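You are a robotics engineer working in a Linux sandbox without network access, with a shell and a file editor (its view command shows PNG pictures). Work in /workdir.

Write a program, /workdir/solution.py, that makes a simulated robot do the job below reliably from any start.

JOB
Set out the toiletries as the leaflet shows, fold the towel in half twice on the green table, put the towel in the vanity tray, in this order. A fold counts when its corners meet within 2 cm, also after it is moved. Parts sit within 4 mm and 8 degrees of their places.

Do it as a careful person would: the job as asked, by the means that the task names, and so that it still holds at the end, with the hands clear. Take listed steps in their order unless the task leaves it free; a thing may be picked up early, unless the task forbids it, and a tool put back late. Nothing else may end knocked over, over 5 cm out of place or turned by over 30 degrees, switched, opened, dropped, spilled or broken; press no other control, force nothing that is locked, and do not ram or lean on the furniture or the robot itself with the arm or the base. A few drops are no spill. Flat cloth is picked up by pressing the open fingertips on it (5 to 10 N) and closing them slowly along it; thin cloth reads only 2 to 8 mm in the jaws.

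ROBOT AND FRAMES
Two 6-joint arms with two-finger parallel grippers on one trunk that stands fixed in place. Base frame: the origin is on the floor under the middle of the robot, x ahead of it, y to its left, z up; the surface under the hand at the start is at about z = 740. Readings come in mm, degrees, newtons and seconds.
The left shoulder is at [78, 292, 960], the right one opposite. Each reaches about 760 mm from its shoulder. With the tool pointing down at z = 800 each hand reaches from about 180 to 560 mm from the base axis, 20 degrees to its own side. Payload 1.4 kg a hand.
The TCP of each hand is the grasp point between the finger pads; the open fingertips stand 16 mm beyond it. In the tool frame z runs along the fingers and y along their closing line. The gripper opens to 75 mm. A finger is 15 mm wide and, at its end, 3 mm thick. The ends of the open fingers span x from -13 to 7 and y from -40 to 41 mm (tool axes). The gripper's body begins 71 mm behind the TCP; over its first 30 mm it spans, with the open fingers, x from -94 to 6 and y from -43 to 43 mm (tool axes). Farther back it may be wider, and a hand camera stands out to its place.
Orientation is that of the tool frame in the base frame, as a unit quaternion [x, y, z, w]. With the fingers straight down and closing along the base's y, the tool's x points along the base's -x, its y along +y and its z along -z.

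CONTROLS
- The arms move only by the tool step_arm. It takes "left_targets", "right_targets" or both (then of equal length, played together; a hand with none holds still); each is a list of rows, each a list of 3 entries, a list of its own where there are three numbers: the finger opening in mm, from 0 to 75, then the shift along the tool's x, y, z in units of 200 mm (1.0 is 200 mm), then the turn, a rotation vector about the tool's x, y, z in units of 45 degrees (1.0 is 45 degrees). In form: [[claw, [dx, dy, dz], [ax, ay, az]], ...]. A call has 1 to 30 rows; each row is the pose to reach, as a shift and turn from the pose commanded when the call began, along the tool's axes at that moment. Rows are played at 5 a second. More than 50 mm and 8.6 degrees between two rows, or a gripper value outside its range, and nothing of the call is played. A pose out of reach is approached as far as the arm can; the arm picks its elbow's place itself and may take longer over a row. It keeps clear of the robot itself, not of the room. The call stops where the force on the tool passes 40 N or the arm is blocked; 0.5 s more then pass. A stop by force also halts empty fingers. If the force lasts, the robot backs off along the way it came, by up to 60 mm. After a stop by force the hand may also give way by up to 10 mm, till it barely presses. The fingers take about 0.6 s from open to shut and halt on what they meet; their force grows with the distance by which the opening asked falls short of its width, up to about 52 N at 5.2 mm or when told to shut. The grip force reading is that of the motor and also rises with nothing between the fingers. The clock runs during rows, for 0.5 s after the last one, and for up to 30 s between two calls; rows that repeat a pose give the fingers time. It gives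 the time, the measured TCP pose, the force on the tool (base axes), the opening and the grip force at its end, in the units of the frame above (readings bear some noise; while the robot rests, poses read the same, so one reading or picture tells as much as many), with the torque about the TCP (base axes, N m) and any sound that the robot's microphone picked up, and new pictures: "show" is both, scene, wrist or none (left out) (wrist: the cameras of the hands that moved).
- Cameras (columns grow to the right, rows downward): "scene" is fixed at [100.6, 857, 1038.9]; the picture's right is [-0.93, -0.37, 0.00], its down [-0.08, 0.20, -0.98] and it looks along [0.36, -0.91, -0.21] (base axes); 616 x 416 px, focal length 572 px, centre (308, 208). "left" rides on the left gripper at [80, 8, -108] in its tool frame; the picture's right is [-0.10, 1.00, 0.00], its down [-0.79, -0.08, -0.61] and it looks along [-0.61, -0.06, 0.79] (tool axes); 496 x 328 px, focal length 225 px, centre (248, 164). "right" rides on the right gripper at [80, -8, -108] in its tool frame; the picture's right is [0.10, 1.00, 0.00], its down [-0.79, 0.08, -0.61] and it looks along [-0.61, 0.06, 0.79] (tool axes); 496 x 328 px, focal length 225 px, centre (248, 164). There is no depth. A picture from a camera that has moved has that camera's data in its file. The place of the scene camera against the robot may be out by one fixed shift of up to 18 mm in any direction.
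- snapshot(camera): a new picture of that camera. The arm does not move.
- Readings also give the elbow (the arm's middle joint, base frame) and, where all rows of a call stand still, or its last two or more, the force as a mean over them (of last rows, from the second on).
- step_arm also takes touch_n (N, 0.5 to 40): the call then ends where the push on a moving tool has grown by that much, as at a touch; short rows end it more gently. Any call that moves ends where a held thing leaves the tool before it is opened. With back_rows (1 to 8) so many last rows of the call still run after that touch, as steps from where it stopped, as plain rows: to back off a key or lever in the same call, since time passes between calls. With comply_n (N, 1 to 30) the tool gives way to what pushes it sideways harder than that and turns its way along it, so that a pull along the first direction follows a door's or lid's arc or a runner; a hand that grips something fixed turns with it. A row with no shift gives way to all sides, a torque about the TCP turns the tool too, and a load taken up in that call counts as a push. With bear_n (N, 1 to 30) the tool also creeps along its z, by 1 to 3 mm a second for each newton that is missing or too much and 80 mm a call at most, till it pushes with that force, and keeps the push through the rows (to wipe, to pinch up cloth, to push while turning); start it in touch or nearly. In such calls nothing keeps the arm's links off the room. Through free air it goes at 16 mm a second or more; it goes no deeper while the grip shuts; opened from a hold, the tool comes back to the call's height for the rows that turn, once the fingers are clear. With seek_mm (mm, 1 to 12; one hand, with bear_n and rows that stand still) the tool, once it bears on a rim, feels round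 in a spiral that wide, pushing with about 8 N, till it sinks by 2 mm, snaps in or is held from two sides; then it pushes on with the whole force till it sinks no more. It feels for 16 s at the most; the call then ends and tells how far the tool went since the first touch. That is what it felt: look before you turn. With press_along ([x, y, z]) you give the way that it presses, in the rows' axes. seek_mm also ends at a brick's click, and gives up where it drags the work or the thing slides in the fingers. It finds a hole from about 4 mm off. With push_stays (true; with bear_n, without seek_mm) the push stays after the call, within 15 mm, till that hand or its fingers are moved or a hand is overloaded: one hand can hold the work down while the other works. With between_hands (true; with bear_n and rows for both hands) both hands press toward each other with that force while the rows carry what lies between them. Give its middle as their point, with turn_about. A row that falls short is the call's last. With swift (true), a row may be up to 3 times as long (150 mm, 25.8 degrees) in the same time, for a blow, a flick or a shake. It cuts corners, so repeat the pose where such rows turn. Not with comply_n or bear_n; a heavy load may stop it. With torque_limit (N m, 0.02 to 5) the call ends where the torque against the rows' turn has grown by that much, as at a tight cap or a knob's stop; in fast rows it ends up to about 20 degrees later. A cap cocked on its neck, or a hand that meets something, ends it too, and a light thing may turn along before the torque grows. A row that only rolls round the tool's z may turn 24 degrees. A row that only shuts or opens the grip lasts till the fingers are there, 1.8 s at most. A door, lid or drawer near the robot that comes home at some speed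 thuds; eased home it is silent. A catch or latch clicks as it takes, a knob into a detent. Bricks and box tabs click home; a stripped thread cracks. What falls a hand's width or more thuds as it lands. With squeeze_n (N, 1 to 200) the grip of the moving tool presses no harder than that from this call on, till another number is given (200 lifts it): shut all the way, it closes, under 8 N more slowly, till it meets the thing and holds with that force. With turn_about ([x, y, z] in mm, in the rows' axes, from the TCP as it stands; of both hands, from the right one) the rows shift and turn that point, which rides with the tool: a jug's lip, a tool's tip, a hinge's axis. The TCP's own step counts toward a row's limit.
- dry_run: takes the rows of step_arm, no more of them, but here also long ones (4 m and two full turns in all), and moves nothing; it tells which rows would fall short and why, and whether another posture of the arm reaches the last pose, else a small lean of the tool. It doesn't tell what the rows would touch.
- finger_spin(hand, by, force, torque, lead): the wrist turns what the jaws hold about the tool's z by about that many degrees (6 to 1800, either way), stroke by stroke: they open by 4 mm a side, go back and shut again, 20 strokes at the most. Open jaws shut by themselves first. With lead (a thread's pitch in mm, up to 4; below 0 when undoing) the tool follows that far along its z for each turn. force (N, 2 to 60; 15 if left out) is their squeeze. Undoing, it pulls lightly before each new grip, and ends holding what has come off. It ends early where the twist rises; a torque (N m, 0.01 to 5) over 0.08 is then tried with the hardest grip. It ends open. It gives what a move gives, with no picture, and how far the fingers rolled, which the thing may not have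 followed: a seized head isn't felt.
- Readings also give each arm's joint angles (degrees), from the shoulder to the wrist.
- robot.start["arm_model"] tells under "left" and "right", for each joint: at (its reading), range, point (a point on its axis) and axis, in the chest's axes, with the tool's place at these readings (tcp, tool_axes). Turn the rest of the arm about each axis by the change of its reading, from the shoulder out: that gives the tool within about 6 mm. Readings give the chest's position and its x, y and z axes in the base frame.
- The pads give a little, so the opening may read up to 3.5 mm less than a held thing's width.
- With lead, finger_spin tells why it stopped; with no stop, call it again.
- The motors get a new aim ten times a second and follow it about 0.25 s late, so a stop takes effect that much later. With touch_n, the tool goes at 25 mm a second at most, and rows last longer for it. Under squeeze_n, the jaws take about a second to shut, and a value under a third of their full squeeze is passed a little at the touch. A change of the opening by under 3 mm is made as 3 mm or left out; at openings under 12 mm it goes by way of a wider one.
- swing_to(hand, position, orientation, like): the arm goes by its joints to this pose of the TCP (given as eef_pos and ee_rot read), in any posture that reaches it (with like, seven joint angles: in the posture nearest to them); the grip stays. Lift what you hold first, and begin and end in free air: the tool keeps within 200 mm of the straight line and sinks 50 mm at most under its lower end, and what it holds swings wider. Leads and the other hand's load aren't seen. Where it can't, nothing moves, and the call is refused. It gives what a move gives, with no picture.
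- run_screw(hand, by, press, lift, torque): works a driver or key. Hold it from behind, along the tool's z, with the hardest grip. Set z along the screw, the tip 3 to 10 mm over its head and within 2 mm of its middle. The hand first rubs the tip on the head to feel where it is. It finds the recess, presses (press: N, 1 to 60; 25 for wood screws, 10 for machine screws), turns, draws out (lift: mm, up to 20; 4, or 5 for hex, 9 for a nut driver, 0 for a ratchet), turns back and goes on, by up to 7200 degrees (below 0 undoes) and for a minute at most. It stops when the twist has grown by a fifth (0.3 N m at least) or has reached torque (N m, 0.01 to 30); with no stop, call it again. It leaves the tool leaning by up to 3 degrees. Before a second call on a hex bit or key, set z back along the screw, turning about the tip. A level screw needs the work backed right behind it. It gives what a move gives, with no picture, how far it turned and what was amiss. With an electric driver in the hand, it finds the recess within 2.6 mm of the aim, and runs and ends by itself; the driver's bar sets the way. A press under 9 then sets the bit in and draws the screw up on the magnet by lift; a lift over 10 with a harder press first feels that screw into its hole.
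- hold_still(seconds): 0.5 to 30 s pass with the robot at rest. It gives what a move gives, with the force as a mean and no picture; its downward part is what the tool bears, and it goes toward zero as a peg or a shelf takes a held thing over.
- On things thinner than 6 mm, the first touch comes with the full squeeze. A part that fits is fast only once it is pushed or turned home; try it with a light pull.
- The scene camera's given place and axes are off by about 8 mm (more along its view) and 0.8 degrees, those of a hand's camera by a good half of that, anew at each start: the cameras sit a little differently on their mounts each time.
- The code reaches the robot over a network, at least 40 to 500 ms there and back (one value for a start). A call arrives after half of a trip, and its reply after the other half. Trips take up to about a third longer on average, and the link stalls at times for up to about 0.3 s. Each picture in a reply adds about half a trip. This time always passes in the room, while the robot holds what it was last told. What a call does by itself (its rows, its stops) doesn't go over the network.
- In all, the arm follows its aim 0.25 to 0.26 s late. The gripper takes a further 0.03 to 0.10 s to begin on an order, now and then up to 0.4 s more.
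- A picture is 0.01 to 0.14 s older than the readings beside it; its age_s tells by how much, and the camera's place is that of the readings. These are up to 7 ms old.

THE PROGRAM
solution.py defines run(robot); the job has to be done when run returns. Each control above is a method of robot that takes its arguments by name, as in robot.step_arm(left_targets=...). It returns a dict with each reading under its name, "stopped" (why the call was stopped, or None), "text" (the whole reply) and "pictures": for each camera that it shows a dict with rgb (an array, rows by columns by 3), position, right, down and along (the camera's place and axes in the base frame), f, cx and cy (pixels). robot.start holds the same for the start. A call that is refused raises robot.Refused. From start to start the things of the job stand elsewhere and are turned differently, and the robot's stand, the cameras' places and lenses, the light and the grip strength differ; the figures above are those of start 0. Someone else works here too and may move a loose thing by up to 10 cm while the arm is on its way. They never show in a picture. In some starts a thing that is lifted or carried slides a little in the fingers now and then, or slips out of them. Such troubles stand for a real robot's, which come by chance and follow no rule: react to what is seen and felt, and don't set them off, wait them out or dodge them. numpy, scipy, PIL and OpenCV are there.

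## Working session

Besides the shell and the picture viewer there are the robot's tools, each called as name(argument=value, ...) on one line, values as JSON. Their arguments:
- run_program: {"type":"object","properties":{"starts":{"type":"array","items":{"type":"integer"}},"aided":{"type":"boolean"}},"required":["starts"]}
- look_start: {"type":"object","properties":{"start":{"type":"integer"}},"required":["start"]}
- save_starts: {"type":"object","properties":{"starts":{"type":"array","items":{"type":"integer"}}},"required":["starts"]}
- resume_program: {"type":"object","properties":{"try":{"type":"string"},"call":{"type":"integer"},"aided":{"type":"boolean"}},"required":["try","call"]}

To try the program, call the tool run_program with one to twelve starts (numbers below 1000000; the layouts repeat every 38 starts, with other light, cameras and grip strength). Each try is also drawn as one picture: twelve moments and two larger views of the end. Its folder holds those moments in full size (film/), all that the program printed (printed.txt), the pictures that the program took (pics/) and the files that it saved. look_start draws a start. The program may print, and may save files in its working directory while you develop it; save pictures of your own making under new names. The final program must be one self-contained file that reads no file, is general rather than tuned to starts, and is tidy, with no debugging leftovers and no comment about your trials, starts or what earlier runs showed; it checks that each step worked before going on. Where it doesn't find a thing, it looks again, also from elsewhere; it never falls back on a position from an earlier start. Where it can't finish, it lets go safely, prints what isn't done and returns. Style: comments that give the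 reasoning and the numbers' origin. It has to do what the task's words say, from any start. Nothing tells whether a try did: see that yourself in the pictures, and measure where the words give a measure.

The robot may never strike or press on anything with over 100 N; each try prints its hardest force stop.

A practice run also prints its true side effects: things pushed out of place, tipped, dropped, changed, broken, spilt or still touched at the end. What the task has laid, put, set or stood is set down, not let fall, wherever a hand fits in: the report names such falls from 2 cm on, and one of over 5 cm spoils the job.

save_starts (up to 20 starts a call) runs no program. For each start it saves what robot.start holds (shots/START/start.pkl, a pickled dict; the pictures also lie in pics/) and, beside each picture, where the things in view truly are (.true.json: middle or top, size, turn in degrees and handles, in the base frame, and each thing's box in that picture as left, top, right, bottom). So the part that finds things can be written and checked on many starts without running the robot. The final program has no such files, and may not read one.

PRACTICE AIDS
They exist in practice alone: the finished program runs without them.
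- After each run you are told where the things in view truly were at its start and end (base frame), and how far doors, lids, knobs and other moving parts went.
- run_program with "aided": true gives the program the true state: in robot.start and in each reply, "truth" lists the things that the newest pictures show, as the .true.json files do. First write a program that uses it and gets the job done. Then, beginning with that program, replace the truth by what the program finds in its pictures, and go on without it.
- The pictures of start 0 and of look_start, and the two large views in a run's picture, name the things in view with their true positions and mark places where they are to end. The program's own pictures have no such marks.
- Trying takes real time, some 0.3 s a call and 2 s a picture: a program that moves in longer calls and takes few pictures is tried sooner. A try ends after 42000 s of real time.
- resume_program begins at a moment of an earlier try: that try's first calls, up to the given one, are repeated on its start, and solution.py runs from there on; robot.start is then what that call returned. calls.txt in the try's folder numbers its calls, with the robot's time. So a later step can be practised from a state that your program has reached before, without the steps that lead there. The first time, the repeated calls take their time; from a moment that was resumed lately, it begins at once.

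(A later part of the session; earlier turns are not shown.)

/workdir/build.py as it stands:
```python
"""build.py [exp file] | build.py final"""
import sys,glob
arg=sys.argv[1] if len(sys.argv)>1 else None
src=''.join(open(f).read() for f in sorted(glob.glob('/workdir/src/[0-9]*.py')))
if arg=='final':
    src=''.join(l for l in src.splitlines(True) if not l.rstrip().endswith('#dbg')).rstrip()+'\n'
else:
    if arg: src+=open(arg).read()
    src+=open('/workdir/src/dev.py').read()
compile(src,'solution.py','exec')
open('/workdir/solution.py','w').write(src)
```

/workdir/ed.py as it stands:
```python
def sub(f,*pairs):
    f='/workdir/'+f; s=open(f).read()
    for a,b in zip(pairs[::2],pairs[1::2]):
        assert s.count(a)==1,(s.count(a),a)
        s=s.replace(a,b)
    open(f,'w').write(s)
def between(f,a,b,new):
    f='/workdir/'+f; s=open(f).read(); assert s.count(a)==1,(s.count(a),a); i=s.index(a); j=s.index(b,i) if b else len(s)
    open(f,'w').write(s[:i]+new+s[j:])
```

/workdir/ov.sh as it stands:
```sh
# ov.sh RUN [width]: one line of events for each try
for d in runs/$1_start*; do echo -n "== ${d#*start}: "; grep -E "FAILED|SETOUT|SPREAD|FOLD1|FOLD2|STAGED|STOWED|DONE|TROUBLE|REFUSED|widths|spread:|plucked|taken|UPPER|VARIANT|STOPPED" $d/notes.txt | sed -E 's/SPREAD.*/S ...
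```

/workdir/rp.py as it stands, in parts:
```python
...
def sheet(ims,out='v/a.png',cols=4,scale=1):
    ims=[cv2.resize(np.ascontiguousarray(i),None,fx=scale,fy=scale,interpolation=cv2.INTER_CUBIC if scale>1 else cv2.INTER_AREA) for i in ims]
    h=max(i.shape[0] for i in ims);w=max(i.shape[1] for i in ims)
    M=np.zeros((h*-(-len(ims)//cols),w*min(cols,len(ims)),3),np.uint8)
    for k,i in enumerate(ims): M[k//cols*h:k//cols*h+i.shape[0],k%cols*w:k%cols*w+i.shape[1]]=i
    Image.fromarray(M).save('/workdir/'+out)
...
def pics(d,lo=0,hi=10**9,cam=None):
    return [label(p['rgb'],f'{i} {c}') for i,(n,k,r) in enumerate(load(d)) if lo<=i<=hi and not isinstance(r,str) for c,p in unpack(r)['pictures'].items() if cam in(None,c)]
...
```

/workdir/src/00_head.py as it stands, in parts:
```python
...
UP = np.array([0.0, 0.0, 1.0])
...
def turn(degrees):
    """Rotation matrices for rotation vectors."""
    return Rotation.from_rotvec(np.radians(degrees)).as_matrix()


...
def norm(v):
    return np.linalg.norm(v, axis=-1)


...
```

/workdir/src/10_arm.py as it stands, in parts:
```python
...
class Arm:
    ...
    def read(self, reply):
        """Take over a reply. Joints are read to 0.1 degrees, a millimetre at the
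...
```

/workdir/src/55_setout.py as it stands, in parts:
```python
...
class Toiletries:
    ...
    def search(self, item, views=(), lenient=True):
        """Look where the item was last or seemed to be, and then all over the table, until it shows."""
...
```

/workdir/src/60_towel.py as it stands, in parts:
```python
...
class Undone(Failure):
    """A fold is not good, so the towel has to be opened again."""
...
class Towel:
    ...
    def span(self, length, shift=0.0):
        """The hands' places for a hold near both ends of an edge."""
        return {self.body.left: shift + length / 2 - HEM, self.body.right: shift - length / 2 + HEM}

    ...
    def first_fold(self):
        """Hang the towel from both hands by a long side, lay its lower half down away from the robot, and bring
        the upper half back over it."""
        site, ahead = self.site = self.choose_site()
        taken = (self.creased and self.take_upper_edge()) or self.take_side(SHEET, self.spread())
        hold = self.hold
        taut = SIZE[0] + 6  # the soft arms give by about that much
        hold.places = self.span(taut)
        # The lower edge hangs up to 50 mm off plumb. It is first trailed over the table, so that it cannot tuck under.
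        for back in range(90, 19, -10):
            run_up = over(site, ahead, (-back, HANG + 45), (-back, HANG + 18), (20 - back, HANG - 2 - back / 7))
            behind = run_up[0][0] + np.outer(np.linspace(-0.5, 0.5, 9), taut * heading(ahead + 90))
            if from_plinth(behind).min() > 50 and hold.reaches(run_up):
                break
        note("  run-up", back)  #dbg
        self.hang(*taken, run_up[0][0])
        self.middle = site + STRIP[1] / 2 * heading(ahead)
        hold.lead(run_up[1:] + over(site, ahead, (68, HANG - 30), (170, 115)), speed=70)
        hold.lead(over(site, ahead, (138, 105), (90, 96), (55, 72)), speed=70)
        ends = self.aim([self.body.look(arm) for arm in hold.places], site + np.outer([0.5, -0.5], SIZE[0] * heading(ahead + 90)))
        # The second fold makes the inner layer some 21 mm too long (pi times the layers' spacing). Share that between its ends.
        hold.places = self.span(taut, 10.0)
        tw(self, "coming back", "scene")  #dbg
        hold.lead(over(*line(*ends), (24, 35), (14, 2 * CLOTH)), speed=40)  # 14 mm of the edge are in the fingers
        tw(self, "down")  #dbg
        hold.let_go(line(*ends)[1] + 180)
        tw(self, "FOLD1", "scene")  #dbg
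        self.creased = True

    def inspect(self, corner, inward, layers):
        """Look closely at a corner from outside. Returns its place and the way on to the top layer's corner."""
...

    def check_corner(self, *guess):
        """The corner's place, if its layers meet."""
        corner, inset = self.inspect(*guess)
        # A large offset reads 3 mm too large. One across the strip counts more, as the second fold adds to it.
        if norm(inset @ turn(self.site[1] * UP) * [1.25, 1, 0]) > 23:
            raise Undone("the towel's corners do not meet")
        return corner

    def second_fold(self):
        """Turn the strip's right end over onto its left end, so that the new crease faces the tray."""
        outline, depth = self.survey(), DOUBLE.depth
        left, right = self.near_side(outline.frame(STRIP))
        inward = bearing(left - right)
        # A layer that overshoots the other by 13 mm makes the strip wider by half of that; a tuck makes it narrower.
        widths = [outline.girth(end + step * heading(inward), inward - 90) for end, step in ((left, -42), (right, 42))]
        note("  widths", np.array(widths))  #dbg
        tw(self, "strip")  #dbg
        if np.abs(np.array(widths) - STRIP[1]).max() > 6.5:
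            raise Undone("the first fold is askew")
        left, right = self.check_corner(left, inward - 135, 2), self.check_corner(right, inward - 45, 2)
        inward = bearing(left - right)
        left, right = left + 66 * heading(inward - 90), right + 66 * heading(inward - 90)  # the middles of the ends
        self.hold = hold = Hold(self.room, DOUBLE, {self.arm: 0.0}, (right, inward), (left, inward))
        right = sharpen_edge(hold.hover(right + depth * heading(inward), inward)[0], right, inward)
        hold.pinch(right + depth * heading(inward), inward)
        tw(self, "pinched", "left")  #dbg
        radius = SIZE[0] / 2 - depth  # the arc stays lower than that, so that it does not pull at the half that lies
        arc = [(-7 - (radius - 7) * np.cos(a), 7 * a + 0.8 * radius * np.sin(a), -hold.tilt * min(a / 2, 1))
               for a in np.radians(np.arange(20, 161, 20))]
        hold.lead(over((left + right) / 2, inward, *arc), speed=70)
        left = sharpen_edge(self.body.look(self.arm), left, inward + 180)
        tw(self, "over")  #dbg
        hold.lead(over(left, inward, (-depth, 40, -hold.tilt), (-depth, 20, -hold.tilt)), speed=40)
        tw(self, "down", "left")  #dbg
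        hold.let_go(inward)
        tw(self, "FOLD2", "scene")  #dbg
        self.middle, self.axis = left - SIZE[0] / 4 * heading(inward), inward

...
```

run_program(starts=[186,209,152,153,154,156,157,158,160,163,164,203], aided=true)

```text
start 186: the program ran to its end; ended at 819 s after 519 calls; force stops 0; side effects: none; picture: runs/048_start186/film.png
truly, at the start (base frame, mm): lotion bottle middle [498.0, 31.0, 779.0], turned -170.0 degrees; mouthwash bottle middle [346.0, 171.0, 779.0], turned -61.0 degrees; bath gel bottle middle [416.0, 131.0, 779.0], turned 146.0 degrees; dental kit middle [448.0, 84.0, 785.0], turned 20.0 degrees; wrapped soap middle [630.0, -22.0, 750.0], turned -7.0 degrees; towel middle [227.0, 544.0, 760.0], its own corners [[207.0, 569.0, 743.0], [317.0, 527.0, 743.0], [287.0, 434.0, 745.0], [108.0, 564.0, 743.0]], 31% lying open; green table top [431.0, 530.0, 740.0], turned -45.0 degrees; vanity tray top [538.0, 268.0, 746.0], turned -45.0 degrees
truly, at the end (base frame, mm): lotion bottle middle [713.0, 248.0, 787.0], turned 157.0 degrees; mouthwash bottle middle [678.0, 213.0, 787.0], turned -21.0 degrees; bath gel bottle middle [643.0, 178.0, 787.0], turned -169.0 degrees; dental kit middle [607.0, 142.0, 793.0], turned 134.0 degrees; wrapped soap middle [565.0, 99.0, 768.0], turned 52.0 degrees; towel middle [510.0, 239.0, 759.0], its own corners [[402.0, 250.0, 749.0], [397.0, 250.0, 773.0], [394.0, 261.0, 767.0], [397.0, 257.0, 755.0]], 26% lying open; green table top [431.0, 530.0, 740.0], turned -45.0 degrees; vanity tray top [538.0, 268.0, 746.0], turned -45.0 degrees

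start 209: the program ran to its end; ended at 814 s after 515 calls; force stops 0; side effects: none; picture: runs/048_start209/film.png
truly, at the start (base frame, mm): lotion bottle middle [235.0, 246.0, 779.0], turned -159.0 degrees; mouthwash bottle middle [397.0, 119.0, 779.0], turned -100.0 degrees; bath gel bottle middle [389.0, 295.0, 779.0], turned -135.0 degrees; dental kit middle [433.0, 67.0, 785.0], turned -46.0 degrees; wrapped soap middle [536.0, -25.0, 750.0], turned -45.0 degrees; towel middle [313.0, 524.0, 761.0], its own corners [[291.0, 548.0, 743.0], [411.0, 520.0, 744.0], [382.0, 442.0, 765.0], [192.0, 518.0, 743.0]], 29% lying open; green table top [467.0, 495.0, 740.0], turned -45.0 degrees; vanity tray top [573.0, 233.0, 746.0], turned -45.0 degrees; leaflet middle [669.0, 507.0, 873.0], turned -48.0 degrees
truly, at the end (base frame, mm): lotion bottle middle [749.0, 213.0, 787.0], turned -83.0 degrees; mouthwash bottle middle [713.0, 178.0, 787.0], turned -77.0 degrees; bath gel bottle middle [678.0, 142.0, 787.0], turned -136.0 degrees; dental kit middle [642.0, 106.0, 793.0], turned -44.0 degrees; wrapped soap middle [601.0, 65.0, 768.0], turned -10.0 degrees; towel middle [549.0, 200.0, 759.0], its own corners [[440.0, 212.0, 749.0], [436.0, 215.0, 768.0], [430.0, 215.0, 762.0], [439.0, 217.0, 755.0]], 25% lying open; green table top [467.0, 495.0, 740.0], turned -45.0 degrees; vanity tray top [573.0, 233.0, 746.0], turned -45.0 degrees; leaflet middle [669.0, 507.0, 873.0], turned -48.0 degrees

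start 152: the program ran to its end; ended at 765 s after 489 calls; force stops 0; side effects: none; picture: runs/048_start152/film.png
truly, at the start (base frame, mm): lotion bottle middle [371.0, 185.0, 779.0], turned 177.0 degrees; mouthwash bottle middle [467.0, 154.0, 779.0], turned 16.0 degrees; bath gel bottle middle [321.0, -171.0, 779.0], turned -171.0 degrees; dental kit middle [473.0, -358.0, 785.0], turned 52.0 degrees; wrapped soap middle [318.0, 3.0, 750.0], turned -2.0 degrees; towel middle [483.0, 265.0, 760.0], its own corners [[502.0, 305.0, 743.0], [526.0, 184.0, 744.0], [438.0, 149.0, 744.0], [431.0, 386.0, 743.0]], 31% lying open; green table top [630.0, 170.0, 740.0], turned -90.0 degrees; vanity tray top [520.0, -91.0, 746.0], turned -90.0 degrees; vanity tray middle [520.0, -125.0, 752.0], turned -90.0 degrees
truly, at the end (base frame, mm): lotion bottle middle [629.0, -227.0, 787.0], turned 125.0 degrees; mouthwash bottle middle [579.0, -229.0, 787.0], turned -18.0 degrees; bath gel bottle middle [529.0, -228.0, 787.0], turned 161.0 degrees; dental kit middle [480.0, -229.0, 793.0], turned 90.0 degrees; wrapped soap middle [420.0, -230.0, 768.0], turned -63.0 degrees; towel middle [478.0, -89.0, 759.0], its own corners [[410.0, -1.0, 749.0], [402.0, -3.0, 768.0], [408.0, 6.0, 765.0], [411.0, 3.0, 757.0]], 26% lying open; green table top [630.0, 170.0, 740.0], turned -90.0 degrees; vanity tray top [520.0, -91.0, 746.0], turned -90.0 degrees; vanity tray middle [520.0, -125.0, 752.0], turned -90.0 degrees

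start 153: the program ran to its end; ended at 1286 s after 746 calls; force stops 0; side effects: none; picture: runs/048_start153/film.png
truly, at the start (base frame, mm): lotion bottle middle [430.0, 69.0, 779.0], turned 90.0 degrees; mouthwash bottle middle [443.0, -75.0, 779.0], turned 164.0 degrees; bath gel bottle middle [449.0, -278.0, 779.0], turned 85.0 degrees; dental kit middle [400.0, -147.0, 785.0], turned -89.0 degrees; wrapped soap middle [543.0, -404.0, 750.0], turned -158.0 degrees; towel middle [536.0, 372.0, 762.0], its own corners [[544.0, 408.0, 743.0], [600.0, 292.0, 743.0], [539.0, 264.0, 770.0], [454.0, 470.0, 743.0]], 30% lying open; green table top [730.0, 170.0, 740.0], turned -90.0 degrees; vanity tray top [620.0, -91.0, 746.0], turned -90.0 degrees; vanity tray middle [620.0, -125.0, 752.0], turned -90.0 degrees
truly, at the end (base frame, mm): dental kit middle [580.0, -227.0, 793.0], turned -90.0 degrees; wrapped soap middle [521.0, -228.0, 768.0], turned -156.0 degrees; towel middle [576.0, -99.0, 760.0], its own corners [[511.0, -8.0, 749.0], [509.0, -10.0, 768.0], [512.0, 2.0, 762.0], [511.0, -8.0, 755.0]], 25% lying open; green table top [730.0, 170.0, 740.0], turned -90.0 degrees; vanity tray top [620.0, -91.0, 746.0], turned -90.0 degrees

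start 154: the program ran to its end; ended at 912 s after 555 calls; force stops 0; side effects: none; picture: runs/048_start154/film.png
truly, at the start (base frame, mm): lotion bottle middle [329.0, -387.0, 779.0], turned 47.0 degrees; mouthwash bottle middle [305.0, 117.0, 779.0], turned 123.0 degrees; bath gel bottle middle [391.0, 57.0, 779.0], turned -28.0 degrees; dental kit middle [236.0, -207.0, 785.0], turned 74.0 degrees; wrapped soap middle [214.0, -274.0, 750.0], turned -172.0 degrees; towel middle [309.0, 242.0, 759.0], its own corners [[315.0, 272.0, 743.0], [362.0, 170.0, 744.0], [271.0, 117.0, 743.0], [235.0, 356.0, 743.0]], 32% lying open; green table top [530.0, 120.0, 740.0], turned -90.0 degrees; vanity tray top [420.0, -141.0, 746.0], turned -90.0 degrees; vanity tray middle [420.0, -175.0, 752.0], turned -90.0 degrees; leaflet middle [695.0, -27.0, 873.0], turned -86.0 degrees
truly, at the end (base frame, mm): lotion bottle middle [531.0, -278.0, 787.0], turned 70.0 degrees; mouthwash bottle middle [480.0, -278.0, 787.0], turned 56.0 degrees; bath gel bottle middle [430.0, -279.0, 787.0], turned -87.0 degrees; dental kit middle [379.0, -279.0, 793.0], turned 90.0 degrees; wrapped soap middle [320.0, -278.0, 768.0], turned -144.0 degrees; towel middle [391.0, -141.0, 759.0], its own corners [[332.0, -44.0, 757.0], [333.0, -51.0, 777.0], [335.0, -40.0, 777.0], [337.0, -42.0, 769.0]], 26% lying open; green table top [530.0, 120.0, 740.0], turned -90.0 degrees; vanity tray top [420.0, -141.0, 746.0], turned -90.0 degrees; vanity tray middle [420.0, -175.0, 752.0], turned -90.0 degrees

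start 156: the program ran to its end; ended at 835 s after 520 calls; force stops 0; side effects: none; picture: runs/048_start156/film.png
truly, at the start (base frame, mm): lotion bottle middle [428.0, -17.0, 779.0], turned 111.0 degrees; mouthwash bottle middle [376.0, -220.0, 779.0], turned -85.0 degrees; bath gel bottle middle [363.0, -148.0, 779.0], turned -58.0 degrees; dental kit middle [375.0, 35.0, 785.0], turned 71.0 degrees; wrapped soap middle [450.0, -449.0, 750.0], turned -15.0 degrees; towel middle [557.0, 177.0, 761.0], its own corners [[560.0, 204.0, 742.0], [613.0, 96.0, 744.0], [534.0, 76.0, 773.0], [476.0, 278.0, 743.0]], 28% lying open; green table top [680.0, 70.0, 740.0], turned -90.0 degrees; vanity tray top [570.0, -191.0, 746.0], turned -90.0 degrees; vanity tray middle [570.0, -225.0, 752.0], turned -90.0 degrees
truly, at the end (base frame, mm): lotion bottle middle [679.0, -328.0, 787.0], turned 31.0 degrees; mouthwash bottle middle [629.0, -328.0, 787.0], turned -100.0 degrees; bath gel bottle middle [581.0, -328.0, 787.0], turned -92.0 degrees; dental kit middle [531.0, -329.0, 793.0], turned 90.0 degrees; wrapped soap middle [471.0, -328.0, 768.0], turned 9.0 degrees; towel middle [530.0, -197.0, 760.0], its own corners [[466.0, -104.0, 749.0], [469.0, -106.0, 768.0], [472.0, -95.0, 762.0], [466.0, -105.0, 757.0]], 26% lying open; green table top [680.0, 70.0, 740.0], turned -90.0 degrees; vanity tray top [570.0, -191.0, 746.0], turned -90.0 degrees; vanity tray middle [570.0, -225.0, 752.0], turned -90.0 degrees

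start 157: the program ran to its end; ended at 743 s after 474 calls; force stops 0; side effects: none; picture: runs/048_start157/film.png
truly, at the start (base frame, mm): lotion bottle middle [373.0, -16.0, 779.0], turned 157.0 degrees; mouthwash bottle middle [424.0, 128.0, 779.0], turned 86.0 degrees; bath gel bottle middle [393.0, -82.0, 779.0], turned 153.0 degrees; dental kit middle [385.0, -136.0, 785.0], turned -83.0 degrees; wrapped soap middle [479.0, -381.0, 750.0], turned -97.0 degrees; towel middle [518.0, 202.0, 762.0], its own corners [[519.0, 236.0, 743.0], [584.0, 131.0, 744.0], [510.0, 98.0, 772.0], [426.0, 290.0, 743.0]], 28% lying open; green table top [680.0, 120.0, 740.0], turned -90.0 degrees; vanity tray top [570.0, -141.0, 746.0], turned -90.0 degrees; vanity tray middle [570.0, -175.0, 752.0], turned -90.0 degrees
truly, at the end (base frame, mm): lotion bottle middle [680.0, -278.0, 787.0], turned 132.0 degrees; mouthwash bottle middle [631.0, -278.0, 787.0], turned 41.0 degrees; bath gel bottle middle [581.0, -278.0, 787.0], turned -148.0 degrees; dental kit middle [529.0, -279.0, 793.0], turned -90.0 degrees; wrapped soap middle [469.0, -278.0, 768.0], turned -84.0 degrees; towel middle [521.0, -148.0, 759.0], its own corners [[454.0, -58.0, 749.0], [454.0, -63.0, 767.0], [455.0, -52.0, 761.0], [453.0, -54.0, 755.0]], 25% lying open; green table top [680.0, 120.0, 740.0], turned -90.0 degrees; vanity tray top [570.0, -141.0, 746.0], turned -90.0 degrees; vanity tray middle [570.0, -175.0, 752.0], turned -90.0 degrees

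start 158: the program ran to its end; ended at 935 s after 512 calls; force stops 0; side effects: none; picture: runs/048_start158/film.png
truly, at the start (base frame, mm): lotion bottle middle [419.0, 54.0, 779.0], turned 118.0 degrees; mouthwash bottle middle [395.0, -52.0, 779.0], turned 39.0 degrees; bath gel bottle middle [389.0, -157.0, 779.0], turned 139.0 degrees; dental kit middle [361.0, -311.0, 785.0], turned 155.0 degrees; wrapped soap middle [481.0, -402.0, 750.0], turned -109.0 degrees; towel middle [566.0, 309.0, 762.0], its own corners [[571.0, 336.0, 743.0], [628.0, 226.0, 743.0], [555.0, 202.0, 773.0], [486.0, 399.0, 743.0]], 28% lying open; green table top [680.0, 120.0, 740.0], turned -90.0 degrees; vanity tray top [570.0, -141.0, 746.0], turned -90.0 degrees; vanity tray middle [570.0, -175.0, 752.0], turned -90.0 degrees
truly, at the end (base frame, mm): lotion bottle middle [679.0, -278.0, 787.0], turned 72.0 degrees; mouthwash bottle middle [630.0, -278.0, 787.0], turned -2.0 degrees; bath gel bottle middle [581.0, -278.0, 787.0], turned 113.0 degrees; dental kit middle [530.0, -278.0, 793.0], turned 91.0 degrees; wrapped soap middle [469.0, -278.0, 768.0], turned -97.0 degrees; towel middle [524.0, -151.0, 760.0], its own corners [[458.0, -63.0, 749.0], [450.0, -68.0, 769.0], [462.0, -49.0, 761.0], [460.0, -62.0, 754.0]], 26% lying open; green table top [680.0, 120.0, 740.0], turned -90.0 degrees; vanity tray top [570.0, -141.0, 746.0], turned -90.0 degrees; vanity tray middle [570.0, -175.0, 752.0], turned -90.0 degrees

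start 160: the program ran to its end; ended at 717 s after 453 calls; force stops 0; side effects: none; picture: runs/048_start160/film.png
truly, at the start (base frame, mm): lotion bottle middle [355.0, 163.0, 779.0], turned -175.0 degrees; mouthwash bottle middle [454.0, -271.0, 779.0], turned 134.0 degrees; bath gel bottle middle [281.0, 43.0, 779.0], turned -135.0 degrees; dental kit middle [293.0, 140.0, 785.0], turned -155.0 degrees; wrapped soap middle [267.0, -69.0, 750.0], turned -138.0 degrees; towel middle [401.0, 327.0, 762.0], its own corners [[397.0, 363.0, 743.0], [496.0, 282.0, 743.0], [444.0, 231.0, 761.0], [295.0, 384.0, 743.0]], 29% lying open; green table top [580.0, 220.0, 740.0], turned -90.0 degrees; vanity tray top [470.0, -41.0, 746.0], turned -90.0 degrees; vanity tray middle [470.0, -75.0, 752.0], turned -90.0 degrees
truly, at the end (base frame, mm): lotion bottle middle [581.0, -178.0, 787.0], turned 160.0 degrees; mouthwash bottle middle [531.0, -178.0, 787.0], turned 150.0 degrees; bath gel bottle middle [481.0, -179.0, 787.0], turned 162.0 degrees; dental kit middle [430.0, -178.0, 793.0], turned 90.0 degrees; wrapped soap middle [369.0, -179.0, 768.0], turned 148.0 degrees; towel middle [428.0, -43.0, 759.0], its own corners [[365.0, 48.0, 749.0], [362.0, 48.0, 771.0], [360.0, 56.0, 760.0], [366.0, 53.0, 755.0]], 26% lying open; green table top [580.0, 220.0, 740.0], turned -90.0 degrees; vanity tray top [470.0, -41.0, 746.0], turned -90.0 degrees; vanity tray middle [470.0, -75.0, 752.0], turned -90.0 degrees

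start 163: the program ran to its end; ended at 960 s after 509 calls; force stops 0; side effects: none; picture: runs/048_start163/film.png
truly, at the start (base frame, mm): lotion bottle middle [330.0, -195.0, 779.0], turned 93.0 degrees; mouthwash bottle middle [295.0, -38.0, 779.0], turned -113.0 degrees; bath gel bottle middle [358.0, -44.0, 779.0], turned -7.0 degrees; dental kit middle [335.0, -323.0, 785.0], turned 57.0 degrees; wrapped soap middle [385.0, -432.0, 750.0], turned 158.0 degrees; towel middle [460.0, 178.0, 761.0], its own corners [[469.0, 211.0, 743.0], [531.0, 104.0, 743.0], [464.0, 73.0, 748.0], [368.0, 282.0, 743.0]], 31% lying open; green table top [630.0, 70.0, 740.0], turned -90.0 degrees; vanity tray top [520.0, -191.0, 746.0], turned -90.0 degrees; vanity tray middle [520.0, -225.0, 752.0], turned -90.0 degrees
truly, at the end (base frame, mm): lotion bottle middle [630.0, -327.0, 787.0], turned 49.0 degrees; mouthwash bottle middle [579.0, -328.0, 787.0], turned -173.0 degrees; bath gel bottle middle [531.0, -328.0, 787.0], turned -41.0 degrees; dental kit middle [481.0, -329.0, 793.0], turned 91.0 degrees; wrapped soap middle [419.0, -329.0, 768.0], turned -174.0 degrees; towel middle [481.0, -197.0, 759.0], its own corners [[420.0, -106.0, 749.0], [416.0, -105.0, 768.0], [421.0, -92.0, 768.0], [422.0, -104.0, 756.0]], 27% lying open; green table top [630.0, 70.0, 740.0], turned -90.0 degrees; vanity tray top [520.0, -191.0, 746.0], turned -90.0 degrees; vanity tray middle [520.0, -225.0, 752.0], turned -90.0 degrees

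start 164: the program ran to its end; ended at 939 s after 527 calls; force stops 0; side effects: none; picture: runs/048_start164/film.png
truly, at the start (base frame, mm): lotion bottle middle [290.0, 30.0, 779.0], turned -125.0 degrees; mouthwash bottle middle [487.0, 19.0, 779.0], turned 154.0 degrees; bath gel bottle middle [298.0, -378.0, 779.0], turned -109.0 degrees; dental kit middle [380.0, -458.0, 785.0], turned -127.0 degrees; wrapped soap middle [368.0, -540.0, 750.0], turned -67.0 degrees; towel middle [415.0, 198.0, 761.0], its own corners [[430.0, 236.0, 743.0], [464.0, 119.0, 744.0], [377.0, 79.0, 743.0], [354.0, 315.0, 743.0]], 31% lying open; green table top [580.0, 20.0, 740.0], turned -90.0 degrees; vanity tray top [470.0, -241.0, 746.0], turned -90.0 degrees; vanity tray middle [470.0, -275.0, 752.0], turned -90.0 degrees
truly, at the end (base frame, mm): lotion bottle middle [579.0, -379.0, 787.0], turned 166.0 degrees; mouthwash bottle middle [531.0, -379.0, 787.0], turned 107.0 degrees; bath gel bottle middle [480.0, -379.0, 787.0], turned -93.0 degrees; dental kit middle [431.0, -379.0, 793.0], turned -90.0 degrees; wrapped soap middle [369.0, -378.0, 768.0], turned -41.0 degrees; towel middle [433.0, -246.0, 759.0], its own corners [[373.0, -153.0, 749.0], [372.0, -151.0, 770.0], [380.0, -140.0, 767.0], [376.0, -148.0, 756.0]], 26% lying open; green table top [580.0, 20.0, 740.0], turned -90.0 degrees; vanity tray top [470.0, -241.0, 746.0], turned -90.0 degrees; vanity tray middle [470.0, -275.0, 752.0], turned -90.0 degrees

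start 203: the program ran to its end; ended at 859 s after 548 calls; force stops 0; side effects: none; picture: runs/048_start203/film.png
truly, at the start (base frame, mm): lotion bottle middle [270.0, 115.0, 779.0], turned -143.0 degrees; mouthwash bottle middle [284.0, -80.0, 779.0], turned -58.0 degrees; bath gel bottle middle [272.0, -160.0, 779.0], turned 47.0 degrees; dental kit middle [286.0, -343.0, 785.0], turned 84.0 degrees; wrapped soap middle [260.0, -235.0, 750.0], turned -88.0 degrees; towel middle [490.0, 289.0, 761.0], its own corners [[498.0, 322.0, 743.0], [557.0, 204.0, 743.0], [498.0, 183.0, 768.0], [399.0, 400.0, 743.0]], 30% lying open; green table top [580.0, 170.0, 740.0], turned -90.0 degrees; vanity tray top [470.0, -91.0, 746.0], turned -90.0 degrees; vanity tray middle [470.0, -125.0, 752.0], turned -90.0 degrees
truly, at the end (base frame, mm): lotion bottle middle [579.0, -228.0, 787.0], turned 158.0 degrees; mouthwash bottle middle [531.0, -227.0, 787.0], turned -114.0 degrees; bath gel bottle middle [481.0, -229.0, 787.0], turned 11.0 degrees; dental kit middle [431.0, -229.0, 793.0], turned 90.0 degrees; wrapped soap middle [370.0, -229.0, 768.0], turned -14.0 degrees; towel middle [433.0, -90.0, 759.0], its own corners [[369.0, 3.0, 753.0], [369.0, 1.0, 773.0], [374.0, 12.0, 768.0], [369.0, 5.0, 763.0]], 26% lying open; green table top [580.0, 170.0, 740.0], turned -90.0 degrees; vanity tray top [470.0, -91.0, 746.0], turned -90.0 degrees; vanity tray middle [470.0, -125.0, 752.0], turned -90.0 degrees
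```

```bash
cd /workdir; python3 an8.py 048 | cut -c1-200; bash ov.sh 048 400; python3 an11.py 048; grep -E "FOLD1|FOLD2|STAGED|STOWED|inset|widths|packet|laid|pinch|down|over" runs/048_start158/notes.txt | cut -c1-200
```

```text
048_start152 [ 2  8  2 16] [ 0  8 -4 14 -7  8] 14 [ 1  4 -2  7 -8 -2] 10
048_start153 [ 0  4 -1 10] [-1  4 -1 15 -4  2] 15 [ 0  0  1 10 -2 -2] 12
048_start154 [3 7 5 9] [ 3  6 -3  7 -3 -7] 14 [ 5  2  3  4  2 -7] 11
048_start156 [ 1  3 -3 12] [-2  4  1 17  1  5] 17 [ 0 -1  6  9  3 -2] 11
048_start157 [-2  7 -8 13] [-2  7 -2 10 -1 -2] 12 [-1  4  1  6  0 -5] 11
048_start158 [ 1  4 -4  8] [ 2  5  3 21 -8 -2] 25 [ 2  1  4 14 -8 -5] 22
048_start160 [ 4  5 -2 13] [ 1  7 -8  9  0  2] 12 [ 1  5 -5  8 -3  0] 9
048_start163 [ 1  7 -3  7] [ 1  7 -1 20 -4  5] 20 [ 2  2  1 14 -4  1] 14
048_start164 [ 2  7 -2 11] [ 1  7  1 16 -4  4] 16 [ 3  5  6 14 -1  2] 15
048_start186 [ 4  8  2 13] [ 1  9  2 15 -5  3] 15 [ 2  8  3 13 -3  4] 13
048_start203 [-1  6  5 10] [-3  6  0 12 -3  1] 12 [ 0  2  5  9  0 -2] 12
048_start209 [ 3  4 -4 14] [ 2  3 -6  9  1  4] 10 [ 3  4 -4  9  0  5] 9
[ 1.5  5.8 -1.1 11.3  0.2  6.1 -1.5 13.8 -3.1  1.9 15.4  1.5  3.   1.6  9.8 -2.  -1.1 12.8]
[1.8 1.7 3.7 2.5 1.8 1.7 3.1 4.3 2.8 3.8 3.9 1.6 2.4 3.5 3.2 3.3 3.5 3.3]
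== 152: [215] SETOUT [342] SPREAD [370] FOLD1 [8, 16] [383] widths [143.4 142.6] [407] FOLD2 [15] [455] STAGED 13 [482] STOWED 10 [489] DONE 
== 153: [238] STOPPED (right hand): the held thing left the tool [243] TROUBLE the soap has slipped out [297] SETOUT [472] SPREAD [502] FOLD1 [8, 11] [512] widths [146.1 2.5] [512] FAILED 1 the first fold is askew [518] UPPER [548] FAILED 0 edge is not where it should be [566] UPPER [601] FOLD1 [4, 10] [624] widths [144.4 146.7] [648] FOLD2 [15] [706] STAGED 13 [739] STOWED 12 [746] DONE 
== 154: [141] STOPPED (right hand): the held thing left the tool [145] TROUBLE (right hand): the held thing left the tool [236] STOPPED (right hand): the held thing left the tool [240] TROUBLE (right hand): the held thing left the tool [315] SETOUT [408] SPREAD [436] FOLD1 [7, 11] [450] widths [144.8 141.1] [474] FOLD2 [14] [522] STAGED 14 [548] STOWED 11 [555] DONE 
== 156: [214] SETOUT [320] SPREAD [331] STOPPED (left hand): the held thing left the tool [334] FAILED 0 the towel is not in the fingers [365] SPREAD [376] STOPPED (left hand): the held thing left the tool [396] FOLD1 [3, 12] [406] widths [139.7 142.4] [430] FOLD2 [17] [487] STAGED 16 [513] STOWED 11 [520] DONE 
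== 157: [221] SETOUT [321] SPREAD [332] STOPPED (right hand): the held thing left the tool [352] FOLD1 [7, 15] [362] widths [141.6 146.3] [386] FOLD2 [12] [435] STAGED 11 [467] STOWED 11 [474] DONE 
== 158: [226] SETOUT [364] SPREAD [392] FOLD1 [4, 9] [405] widths [140.9 142.1] [429] FOLD2 [25] [478] STAGED 25 [505] STOWED 22 [512] DONE 
== 160: [217] SETOUT [306] SPREAD [317] STOPPED (right hand): the held thing left the tool [337] FOLD1 [6, 13] [350] widths [140.8 142.3] [374] FOLD2 [12] [419] STAGED 12 [446] STOWED 9 [453] DONE 
== 163: [230] SETOUT [353] SPREAD [383] FOLD1 [7, 8] [396] widths [145. 144.3] [420] FOLD2 [20] [477] STAGED 18 [502] STOWED 14 [509] DONE 
== 164: [212] SETOUT [362] SPREAD [390] FOLD1 [7, 11] [413] widths [140.3 141.4] [438] FOLD2 [16] [493] STAGED 16 [520] STOWED 14 [527] DONE 
== 186: [270] SETOUT [372] SPREAD [384] STOPPED (right hand): the held thing left the tool [404] FOLD1 [8, 13] [417] widths [141.7 144.3] [441] FOLD2 [15] [486] STAGED 14 [512] STOWED 13 [519] DONE 
== 203: [195] TROUBLE the soap is not between the fingers [246] SETOUT [375] STOPPED (right hand): the held thing left the tool [378] taken [400] SPREAD [428] FOLD1 [6, 10] [441] widths [139.7 141.5] [465] FOLD2 [12] [513] STAGED 12 [541] STOWED 12 [548] DONE 
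== 209: [238] SETOUT [259] spread: a part of the towel is out of reach [372] SPREAD [401] FOLD1 [4, 15] [414] widths [143.8 146.1] [438] FOLD2 [11] [483] STAGED 10 [508] STOWED 10 [515] DONE 
soap 10 25 10 median [-0.9 -0.2  0.9] sd [0.4 0.4 0.6] tries [1, 1, 1, 1, 1, 1, 1, 1, 1, 1]
soap 25 40 2 median [-2.  -0.5  1.5] sd [1.1 0.4 0.4] tries [1, 1]
dental kit -90 10 5 median [ 1.5  0.1 -0.8] sd [0.5 0.3 0.5] tries [2, 1, 1, 1, 1]
dental kit 10 25 5 median [1.6 0.3 0. ] sd [0.3 0.6 0.8] tries [1, 1, 1, 1, 1]
dental kit 40 90 2 median [ 2.6 -0.4  0.2] sd [1.1 0.3 0.3] tries [1, 1]
lotion -90 10 4 median [ 1.   0.  -0.1] sd [0.1 0.4 0.2] tries [1, 1, 1, 1]
lotion 10 25 9 median [ 1.2 -0.4 -0.3] sd [0.4 0.5 0.6] tries [2, 1, 1, 1, 1, 1, 1, 1, 1]
lotion 25 40 10 median [ 2.6 -0.6 -0.5] sd [0.7 0.3 0.6] tries [1, 1, 1, 1, 1, 1, 1, 1, 1, 1]
lotion 40 90 13 median [ 2.  -0.1  0.5] sd [2.2 4.7 0.9] tries [5, 2, 1, 1, 1, 1, 1, 1, 1, 1, 1, 1, 1]
048_start153 lotion right 45.0 [  9.  -17.5  -0.1] 5 1
[234] shot 2 cover 0.30 [[573. 338. 743.] [630. 228. 743.] [557. 204. 773.] [487. 401. 743.]] 0.28
[252] shot 4 cover 0.48 [[540. 322. 743.] [625. 234. 756.] [454.  92. 743.] [414. 318. 743.]] 0.46
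[267] shot 3 cover 0.70 [[559. 298. 743.] [682. 143. 758.] [500.  -6. 743.] [414. 317. 743.]] 0.68
[285] shot 4 cover 0.85 [[557. 376. 746.] [634.  71. 744.] [364. 117. 743.] [425. 466. 743.]] 0.84
[300] shot 3 cover 0.92 [[565. 381. 746.] [631.  20. 744.] [354.  24. 743.] [390. 398. 743.]] 0.93
[315] shot 3 cover 0.91 [[593. 372. 748.] [686.  11. 744.] [408.  14. 743.] [415. 371. 743.]] 0.91
[334] shot 4 cover 0.95 [[610. 459. 747.] [690.  85. 744.] [417.  72. 743.] [421. 449. 743.]] 0.95
[349] shot 3 cover 0.99 [[629. 412. 749.] [652.  22. 744.] [376.  -1. 743.] [377. 377. 743.]] 1.00
[364] shot 3 cover 1.00 [[628. 421. 748.] [636.  29. 744.] [358.  27. 743.] [373. 405. 743.]] 0.99
[372] hover [[251,195,8],[260,-197,4],[-18,-199,3],[-4,179,3]]   D []
[375]   pinch left [ 1.74 -4.21 -0.22] gap 2.90 [-4.  -0.9  7.3] pitch 0 felt -1.34
[375]   pinch right [5.49 3.96 7.82] gap 2.50 [-4.7 -2.5  6.8] pitch 0 felt 2.50
[377] pinched [[251,195,8],[258,-197,4],[2,-197,8],[-3,181,1]] tips [[-2,177,3],[6,-171,11]] D []
[389] down [[-2,192,3],[11,-200,3],[16,-192,22],[11,188,8]] tips [[11,185,14],[23,-167,24]] D [14, 9]
[392] FOLD1 [[-3,192,3],[11,-200,3],[7,-192,8],[-2,196,7]]   D [4, 9]
[405] shot 3 cover 0.52 [[374. 418. 743.] [387.  26. 743.] [383.  34. 748.] [375. 422. 747.]] 0.52
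[405]   widths [140.9 142.1]
[408]   inset 2 [5.5  0.14 0.  ] True
[411]   inset 2 [-0.21  8.    0.  ] True
[419]   pinch left [ 2.34  3.99 -1.36] gap 4.60 [ 2.2 -4.7  5. ] pitch 10 felt 0.78
[420] pinched [[-3,191,3],[22,-199,3],[13,-195,12],[-1,195,8]] tips [[70,-167,6]] D [4, 10]
[424] over [[-3,191,3],[42,97,54],[-5,157,74],[-1,195,8]] tips [[62,149,69]] D [34, 4, 76, 38]
[426] down [[-2,191,3],[31,-47,57],[5,12,35],[1,4,4]] tips [[63,176,26]] D [64]
[429] FOLD2 [[-3,191,3],[-8,-2,21],[3,21,12],[2,5,5]]   D [25]
[440] shot 3 cover 0.25 [[374. 417. 743.] [366. 415. 764.] [377. 438. 755.] [376. 422. 748.]] 0.27
[440] packet [-132.8  511.9  740. ] 93.00 [206.1 139.1]
[443]   inset 4 [  0.79 -14.98   0.  ] True
[463] shot 3 cover 0.25 [[374. 417. 743.] [366. 415. 764.] [377. 438. 755.] [376. 422. 748.]] 0.27
[463] packet [-133.1  514.4  740. ] 94.50 [204.  140.8]
[478] shot 3 cover 0.25 [[469. 218. 743.] [460. 217. 764.] [472. 239. 754.] [470. 222. 748.]] 0.27
[478] packet [-42. 304. 740.] 88.50 [205.5 139.9]
[478] STAGED mid [-43. 303.] axis 87 177 size 193 135 top 775.00 z0 3 [[-1,9,21],[21,-2,11],[4,-1,5]] D 25
[486]   pinch right [ 2.06 -4.87  4.46] gap 8.80 [-2.8 -4.4  5.8] pitch 30 felt 4.33
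[487] pinched mid [-42. 304.] axis 88 173 size 185 125 top 784.00 z0 3 [[0,7,21],[21,-4,11],[5,-2,5]] D 24
[490] laid mid [-46.  27.] axis 90 176 size 173 129 top 815.00 z0 9 [[-5,8,20],[14,-4,12],[1,-2,5]] D 22
[504] shot 3 cover 0.26 [[461. -61. 749.] [453. -66. 769.] [465. -47. 761.] [463. -60. 754.]] 0.26
[504] packet [-46.7  30.7 740. ] 94.50 [202.3 152. ]
[505] STOWED mid [-46.  24.] axis 90 -179 size 190 131 top 793.00 z0 9 [[-5,8,20],[14,-4,12],[1,-2,5]] D 22
```

```bash
cd /workdir && cat an8.py; cat > an12.py <<'E'
import subprocess,re,sys,numpy as np
np.set_printoptions(precision=2,suppress=True,linewidth=160)
R=[];N=[]
for r in sys.argv[1:]:
    for l in subprocess.check_output(['python3','an8.py',r],text=True).splitlines():
        if l[0]!='[': N.append(l.split()[0]); R.append([float(x) for x in re.findall(r'-?\d+',l.split(' ',1)[1])])
R=np.array(R)
for n,r in sorted(zip(N,R),key=lambda x:x[1][3]):
    T=open(f'runs/{n}/notes.txt').read(); T=T[:T.rindex('FOLD2')]; p=T[T.rindex('  pinch left'):].split('\n')
    P=np.array(eval(re.search(r'pinched (\S+)',p[1])[1])); q=P[P[:,1]<0]; q=q[np.argsort(q[:,2])]
    print(n,'f1',r[2:4],'spread f2 %d stow %d'%(r[7]-r[9],r[14]-r[16]),'D %d'%r[17],re.search(r'gap \S+',p[0])[0],re.search(r'pitch \S+',p[0])[0],'pinched',q[1]-q[0])
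print(np.polyfit(R[:,3],R[:,7]-R[:,9],1),np.polyfit(R[:,3],R[:,14]-R[:,16],1),np.polyfit(R[:,3],R[:,17],1))
E
python3 an12.py 046 047 048
```

```text
"""layer offsets (across, along) against the bottom layer at FOLD1, FOLD2, STAGED, STOWED; layers 2,3,4 from below"""
import sys,re,glob,numpy as np
np.set_printoptions(linewidth=200,suppress=True,precision=1)
rows=[]
for run in sys.argv[1:]:
  for d in sorted(glob.glob(f'runs/{run}_start*')):
    last={}
    for l in open(d+'/notes.txt'):
        m=re.match(r'\[\d+\] (FOLD1|FOLD2|STAGED|STOWED) .*?(\[\[.*\]\])',l)
        if m:
            if m[1]=='FOLD1': last={}
            last[m[1]]=np.array(eval(m[2]),float)
        if m and m[1]=='STOWED' and len(last)==4:
            P=last['FOLD1']; L=sorted(np.flatnonzero(P[:,1]>0),key=lambda i:P[i,2]); 
            # partner along the long side
            mate={0:1,1:0,2:3,3:2}; order=[L[0],L[1],mate[L[1]],mate[L[0]]]
            f1=np.r_[(P[order[1]]-P[order[0]])[:2],(P[order[2]]-P[order[3]])[:2]]
            Q=last['FOLD2'].copy(); Q[0]=0; Q=(Q[order]-Q[order[0]])[:,:2]
            S=np.r_[[[0,0,0]],last['STOWED']]; S=(S[order]-S[order[0]]); S=np.c_[-S[:,1],S[:,0]]
            D=lambda X:np.linalg.norm(X[:,None]-X,axis=-1).max()
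            if D(Q)<50:
                rows.append(np.r_[f1,Q[1:].ravel(),D(Q),S[1:].ravel(),D(S)]); print(d[5:].ljust(12),f1.astype(int),Q[1:].ravel().astype(int),int(D(Q)),S[1:].ravel().astype(int),int(D(S)))
R=np.array(rows); print(R.mean(0)); print(R.std(0))
047_start142 f1 [-3.  7.] spread f2 14 stow 12 D 12 gap 4.80 pitch 0 pinched [-4  7  8]
048_start163 f1 [-3.  7.] spread f2 15 stow 13 D 14 gap 4.50 pitch 0 pinched [-9  4  2]
047_start141 f1 [1. 8.] spread f2 11 stow 10 D 11 gap 6.60 pitch 0 pinched [-2 12 13]
047_start143 f1 [-3.  8.] spread f2 13 stow 19 D 19 gap 5.50 pitch 0 pinched [-5  8  8]
048_start158 f1 [-4.  8.] spread f2 23 stow 19 D 22 gap 4.60 pitch 10 pinched [-9  4  9]
047_start144 f1 [-5.  9.] spread f2 12 stow 9 D 9 gap 4.20 pitch 0 pinched [-8  9  5]
047_start145 f1 [-1.  9.] spread f2 13 stow 12 D 13 gap 6.50 pitch 5 pinched [-5 12  8]
047_start148 f1 [10.  9.] spread f2 19 stow 18 D 26 gap 4.90 pitch 0 pinched [ 5 16 13]
048_start154 f1 [5. 9.] spread f2 14 stow 11 D 11 gap 4.50 pitch 0 pinched [-3 10  4]
046_start129 f1 [ 0. 10.] spread f2 13 stow 10 D 11 gap 6.50 pitch 10 pinched [-1 13 10]
046_start132 f1 [ 1. 10.] spread f2 11 stow 11 D 11 gap 4.60 pitch 0 pinched [-3 10  7]
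046_start138 f1 [-1. 10.] spread f2 13 stow 14 D 14 gap 4.40 pitch 0 pinched [-6  9  6]
048_start153 f1 [-1. 10.] spread f2 13 stow 12 D 12 gap 5.30 pitch 10 pinched [-1 12 13]
048_start203 f1 [ 5. 10.] spread f2 11 stow 11 D 12 gap 4.60 pitch 0 pinched [-4 12 12]
046_start126 f1 [ 1. 11.] spread f2 13 stow 12 D 14 gap 7.20 pitch 0 pinched [-5 13  9]
047_start139 f1 [-2. 11.] spread f2 10 stow 10 D 10 gap 4.10 pitch 0 pinched [-7 11  3]
047_start146 f1 [ 1. 11.] spread f2 8 stow 11 D 12 gap 4.80 pitch 0 pinched [-4 12  2]
047_start147 f1 [-3. 11.] spread f2 8 stow 11 D 11 gap 4.40 pitch 0 pinched [-9  7  0]
047_start165 f1 [-2. 11.] spread f2 12 stow 11 D 11 gap 4.60 pitch 0 pinched [-8  9  9]
048_start164 f1 [-2. 11.] spread f2 12 stow 12 D 15 gap 5.60 pitch 0 pinched [-6 12  9]
046_start123 f1 [-5. 12.] spread f2 6 stow 6 D 11 gap 4.50 pitch 0 pinched [ 11 -11   1]
046_start136 f1 [-2. 12.] spread f2 12 stow 14 D 15 gap 5.30 pitch 5 pinched [-3 13  8]
047_start149 f1 [-6. 12.] spread f2 13 stow 14 D 14 gap 4.80 pitch 0 pinched [-9  8  7]
048_start156 f1 [-3. 12.] spread f2 12 stow 11 D 11 gap 4.50 pitch 0 pinched [-10   9   1]
046_start131 f1 [-1. 13.] spread f2 6 stow 7 D 7 gap 4.40 pitch 0 pinched [-8 12  0]
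046_start134 f1 [-5. 13.] spread f2 7 stow 6 D 9 gap 4.10 pitch 0 pinched [-10  10   1]
048_start157 f1 [-8. 13.] spread f2 12 stow 11 D 11 gap 4.40 pitch 5 pinched [-13  11   6]
048_start160 f1 [-2. 13.] spread f2 7 stow 8 D 9 gap 4.60 pitch 0 pinched [-11   9   4]
048_start186 f1 [ 2. 13.] spread f2 12 stow 9 D 13 gap 4.40 pitch 0 pinched [-9 10  6]
046_start130 f1 [ 1. 14.] spread f2 10 stow 9 D 10 gap 4.20 pitch 0 pinched [  6 -12   1]
046_start137 f1 [ 0. 14.] spread f2 7 stow 6 D 10 gap 4.50 pitch 0 pinched [  7 -14   1]
048_start209 f1 [-4. 14.] spread f2 5 stow 4 D 9 gap 4.50 pitch 0 pinched [ 11 -10   1]
047_start171 f1 [-3. 15.] spread f2 11 stow 8 D 9 gap 4.40 pitch 0 pinched [-12  11   6]
048_start152 f1 [ 2. 16.] spread f2 6 stow 9 D 10 gap 4.40 pitch 0 pinched [  5 -14   1]
046_start128 f1 [-15.  20.] spread f2 2 stow 4 D 12 gap 4.60 pitch 0 pinched [-18  13   1]
[-1.07 23.1 ] [-0.89 20.78] [-0.57 18.78]
```

```bash
cd /workdir && python3 - <<'E'
from rp import *
a=pics('048_start158',418,444,'left'); print(len(a)); 
b=pics('048_start157',376,402,'left')
sheet([x[:260,90:410] for x in a[:1]+a[1:3]+a[-1:]+b[:1]+b[1:3]+b[-1:]],cols=4)
E
```

```text
7
```

View /workdir/v/a.png

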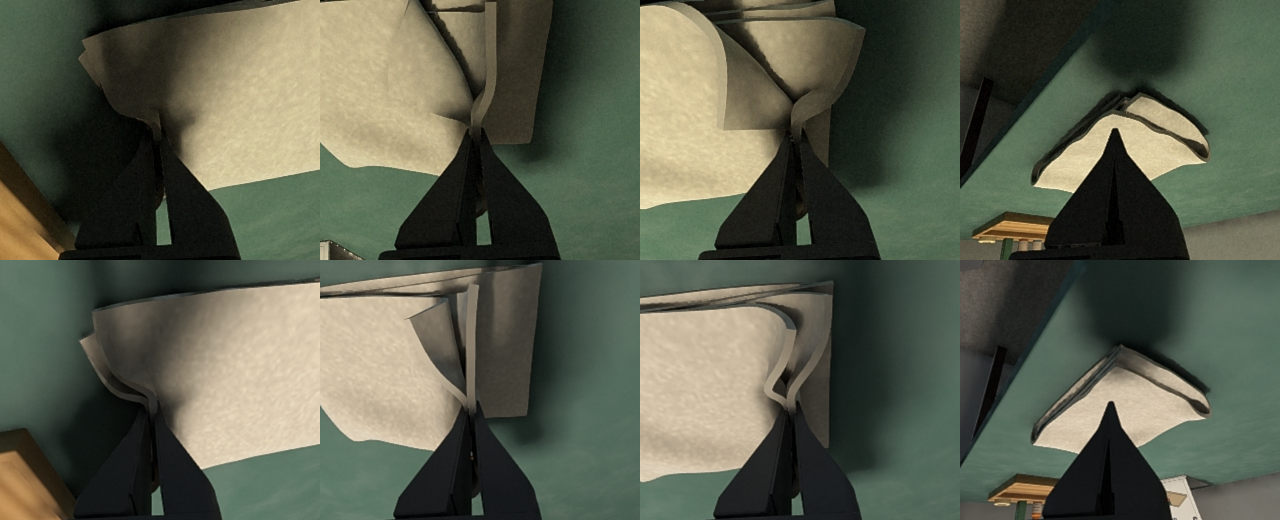

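```bash
cd /workdir && python3 - <<'E'
from ed import *
between('src/60_towel.py','    def check_corner(self','    def second_fold','''    def check_corner(self, corner, inward, layers):
        """The corner's place, if its layers meet."""
        corner, inset = self.inspect(corner, inward, layers)
        # Along the strip, an offset of 20 mm reads as 24 with two layers and as 17 with four. Across it, less can
        # be allowed, since the next steps add to it.
        if norm((inset @ turn(self.site[1] * UP))[:2] / [18, 24 if layers == 2 else 17]) > 1:
            raise Undone("the towel's corners do not meet")
        return corner

''')
sub('src/60_towel.py',"self.span(taut, 10.0)","self.span(taut, 12.5)","(-depth, 40, -hold.tilt), (-depth, 20, -hold.tilt)","(-depth - 1, 40, -hold.tilt), (-depth - 1, 20, -hold.tilt)")
E
python3 build.py; python3 -c "print([(s,s%38) for s in (167,168,169,170,172,173,174,175,176,177,178,179)])"
```

```text
[(167, 15), (168, 16), (169, 17), (170, 18), (172, 20), (173, 21), (174, 22), (175, 23), (176, 24), (177, 25), (178, 26), (179, 27)]
```

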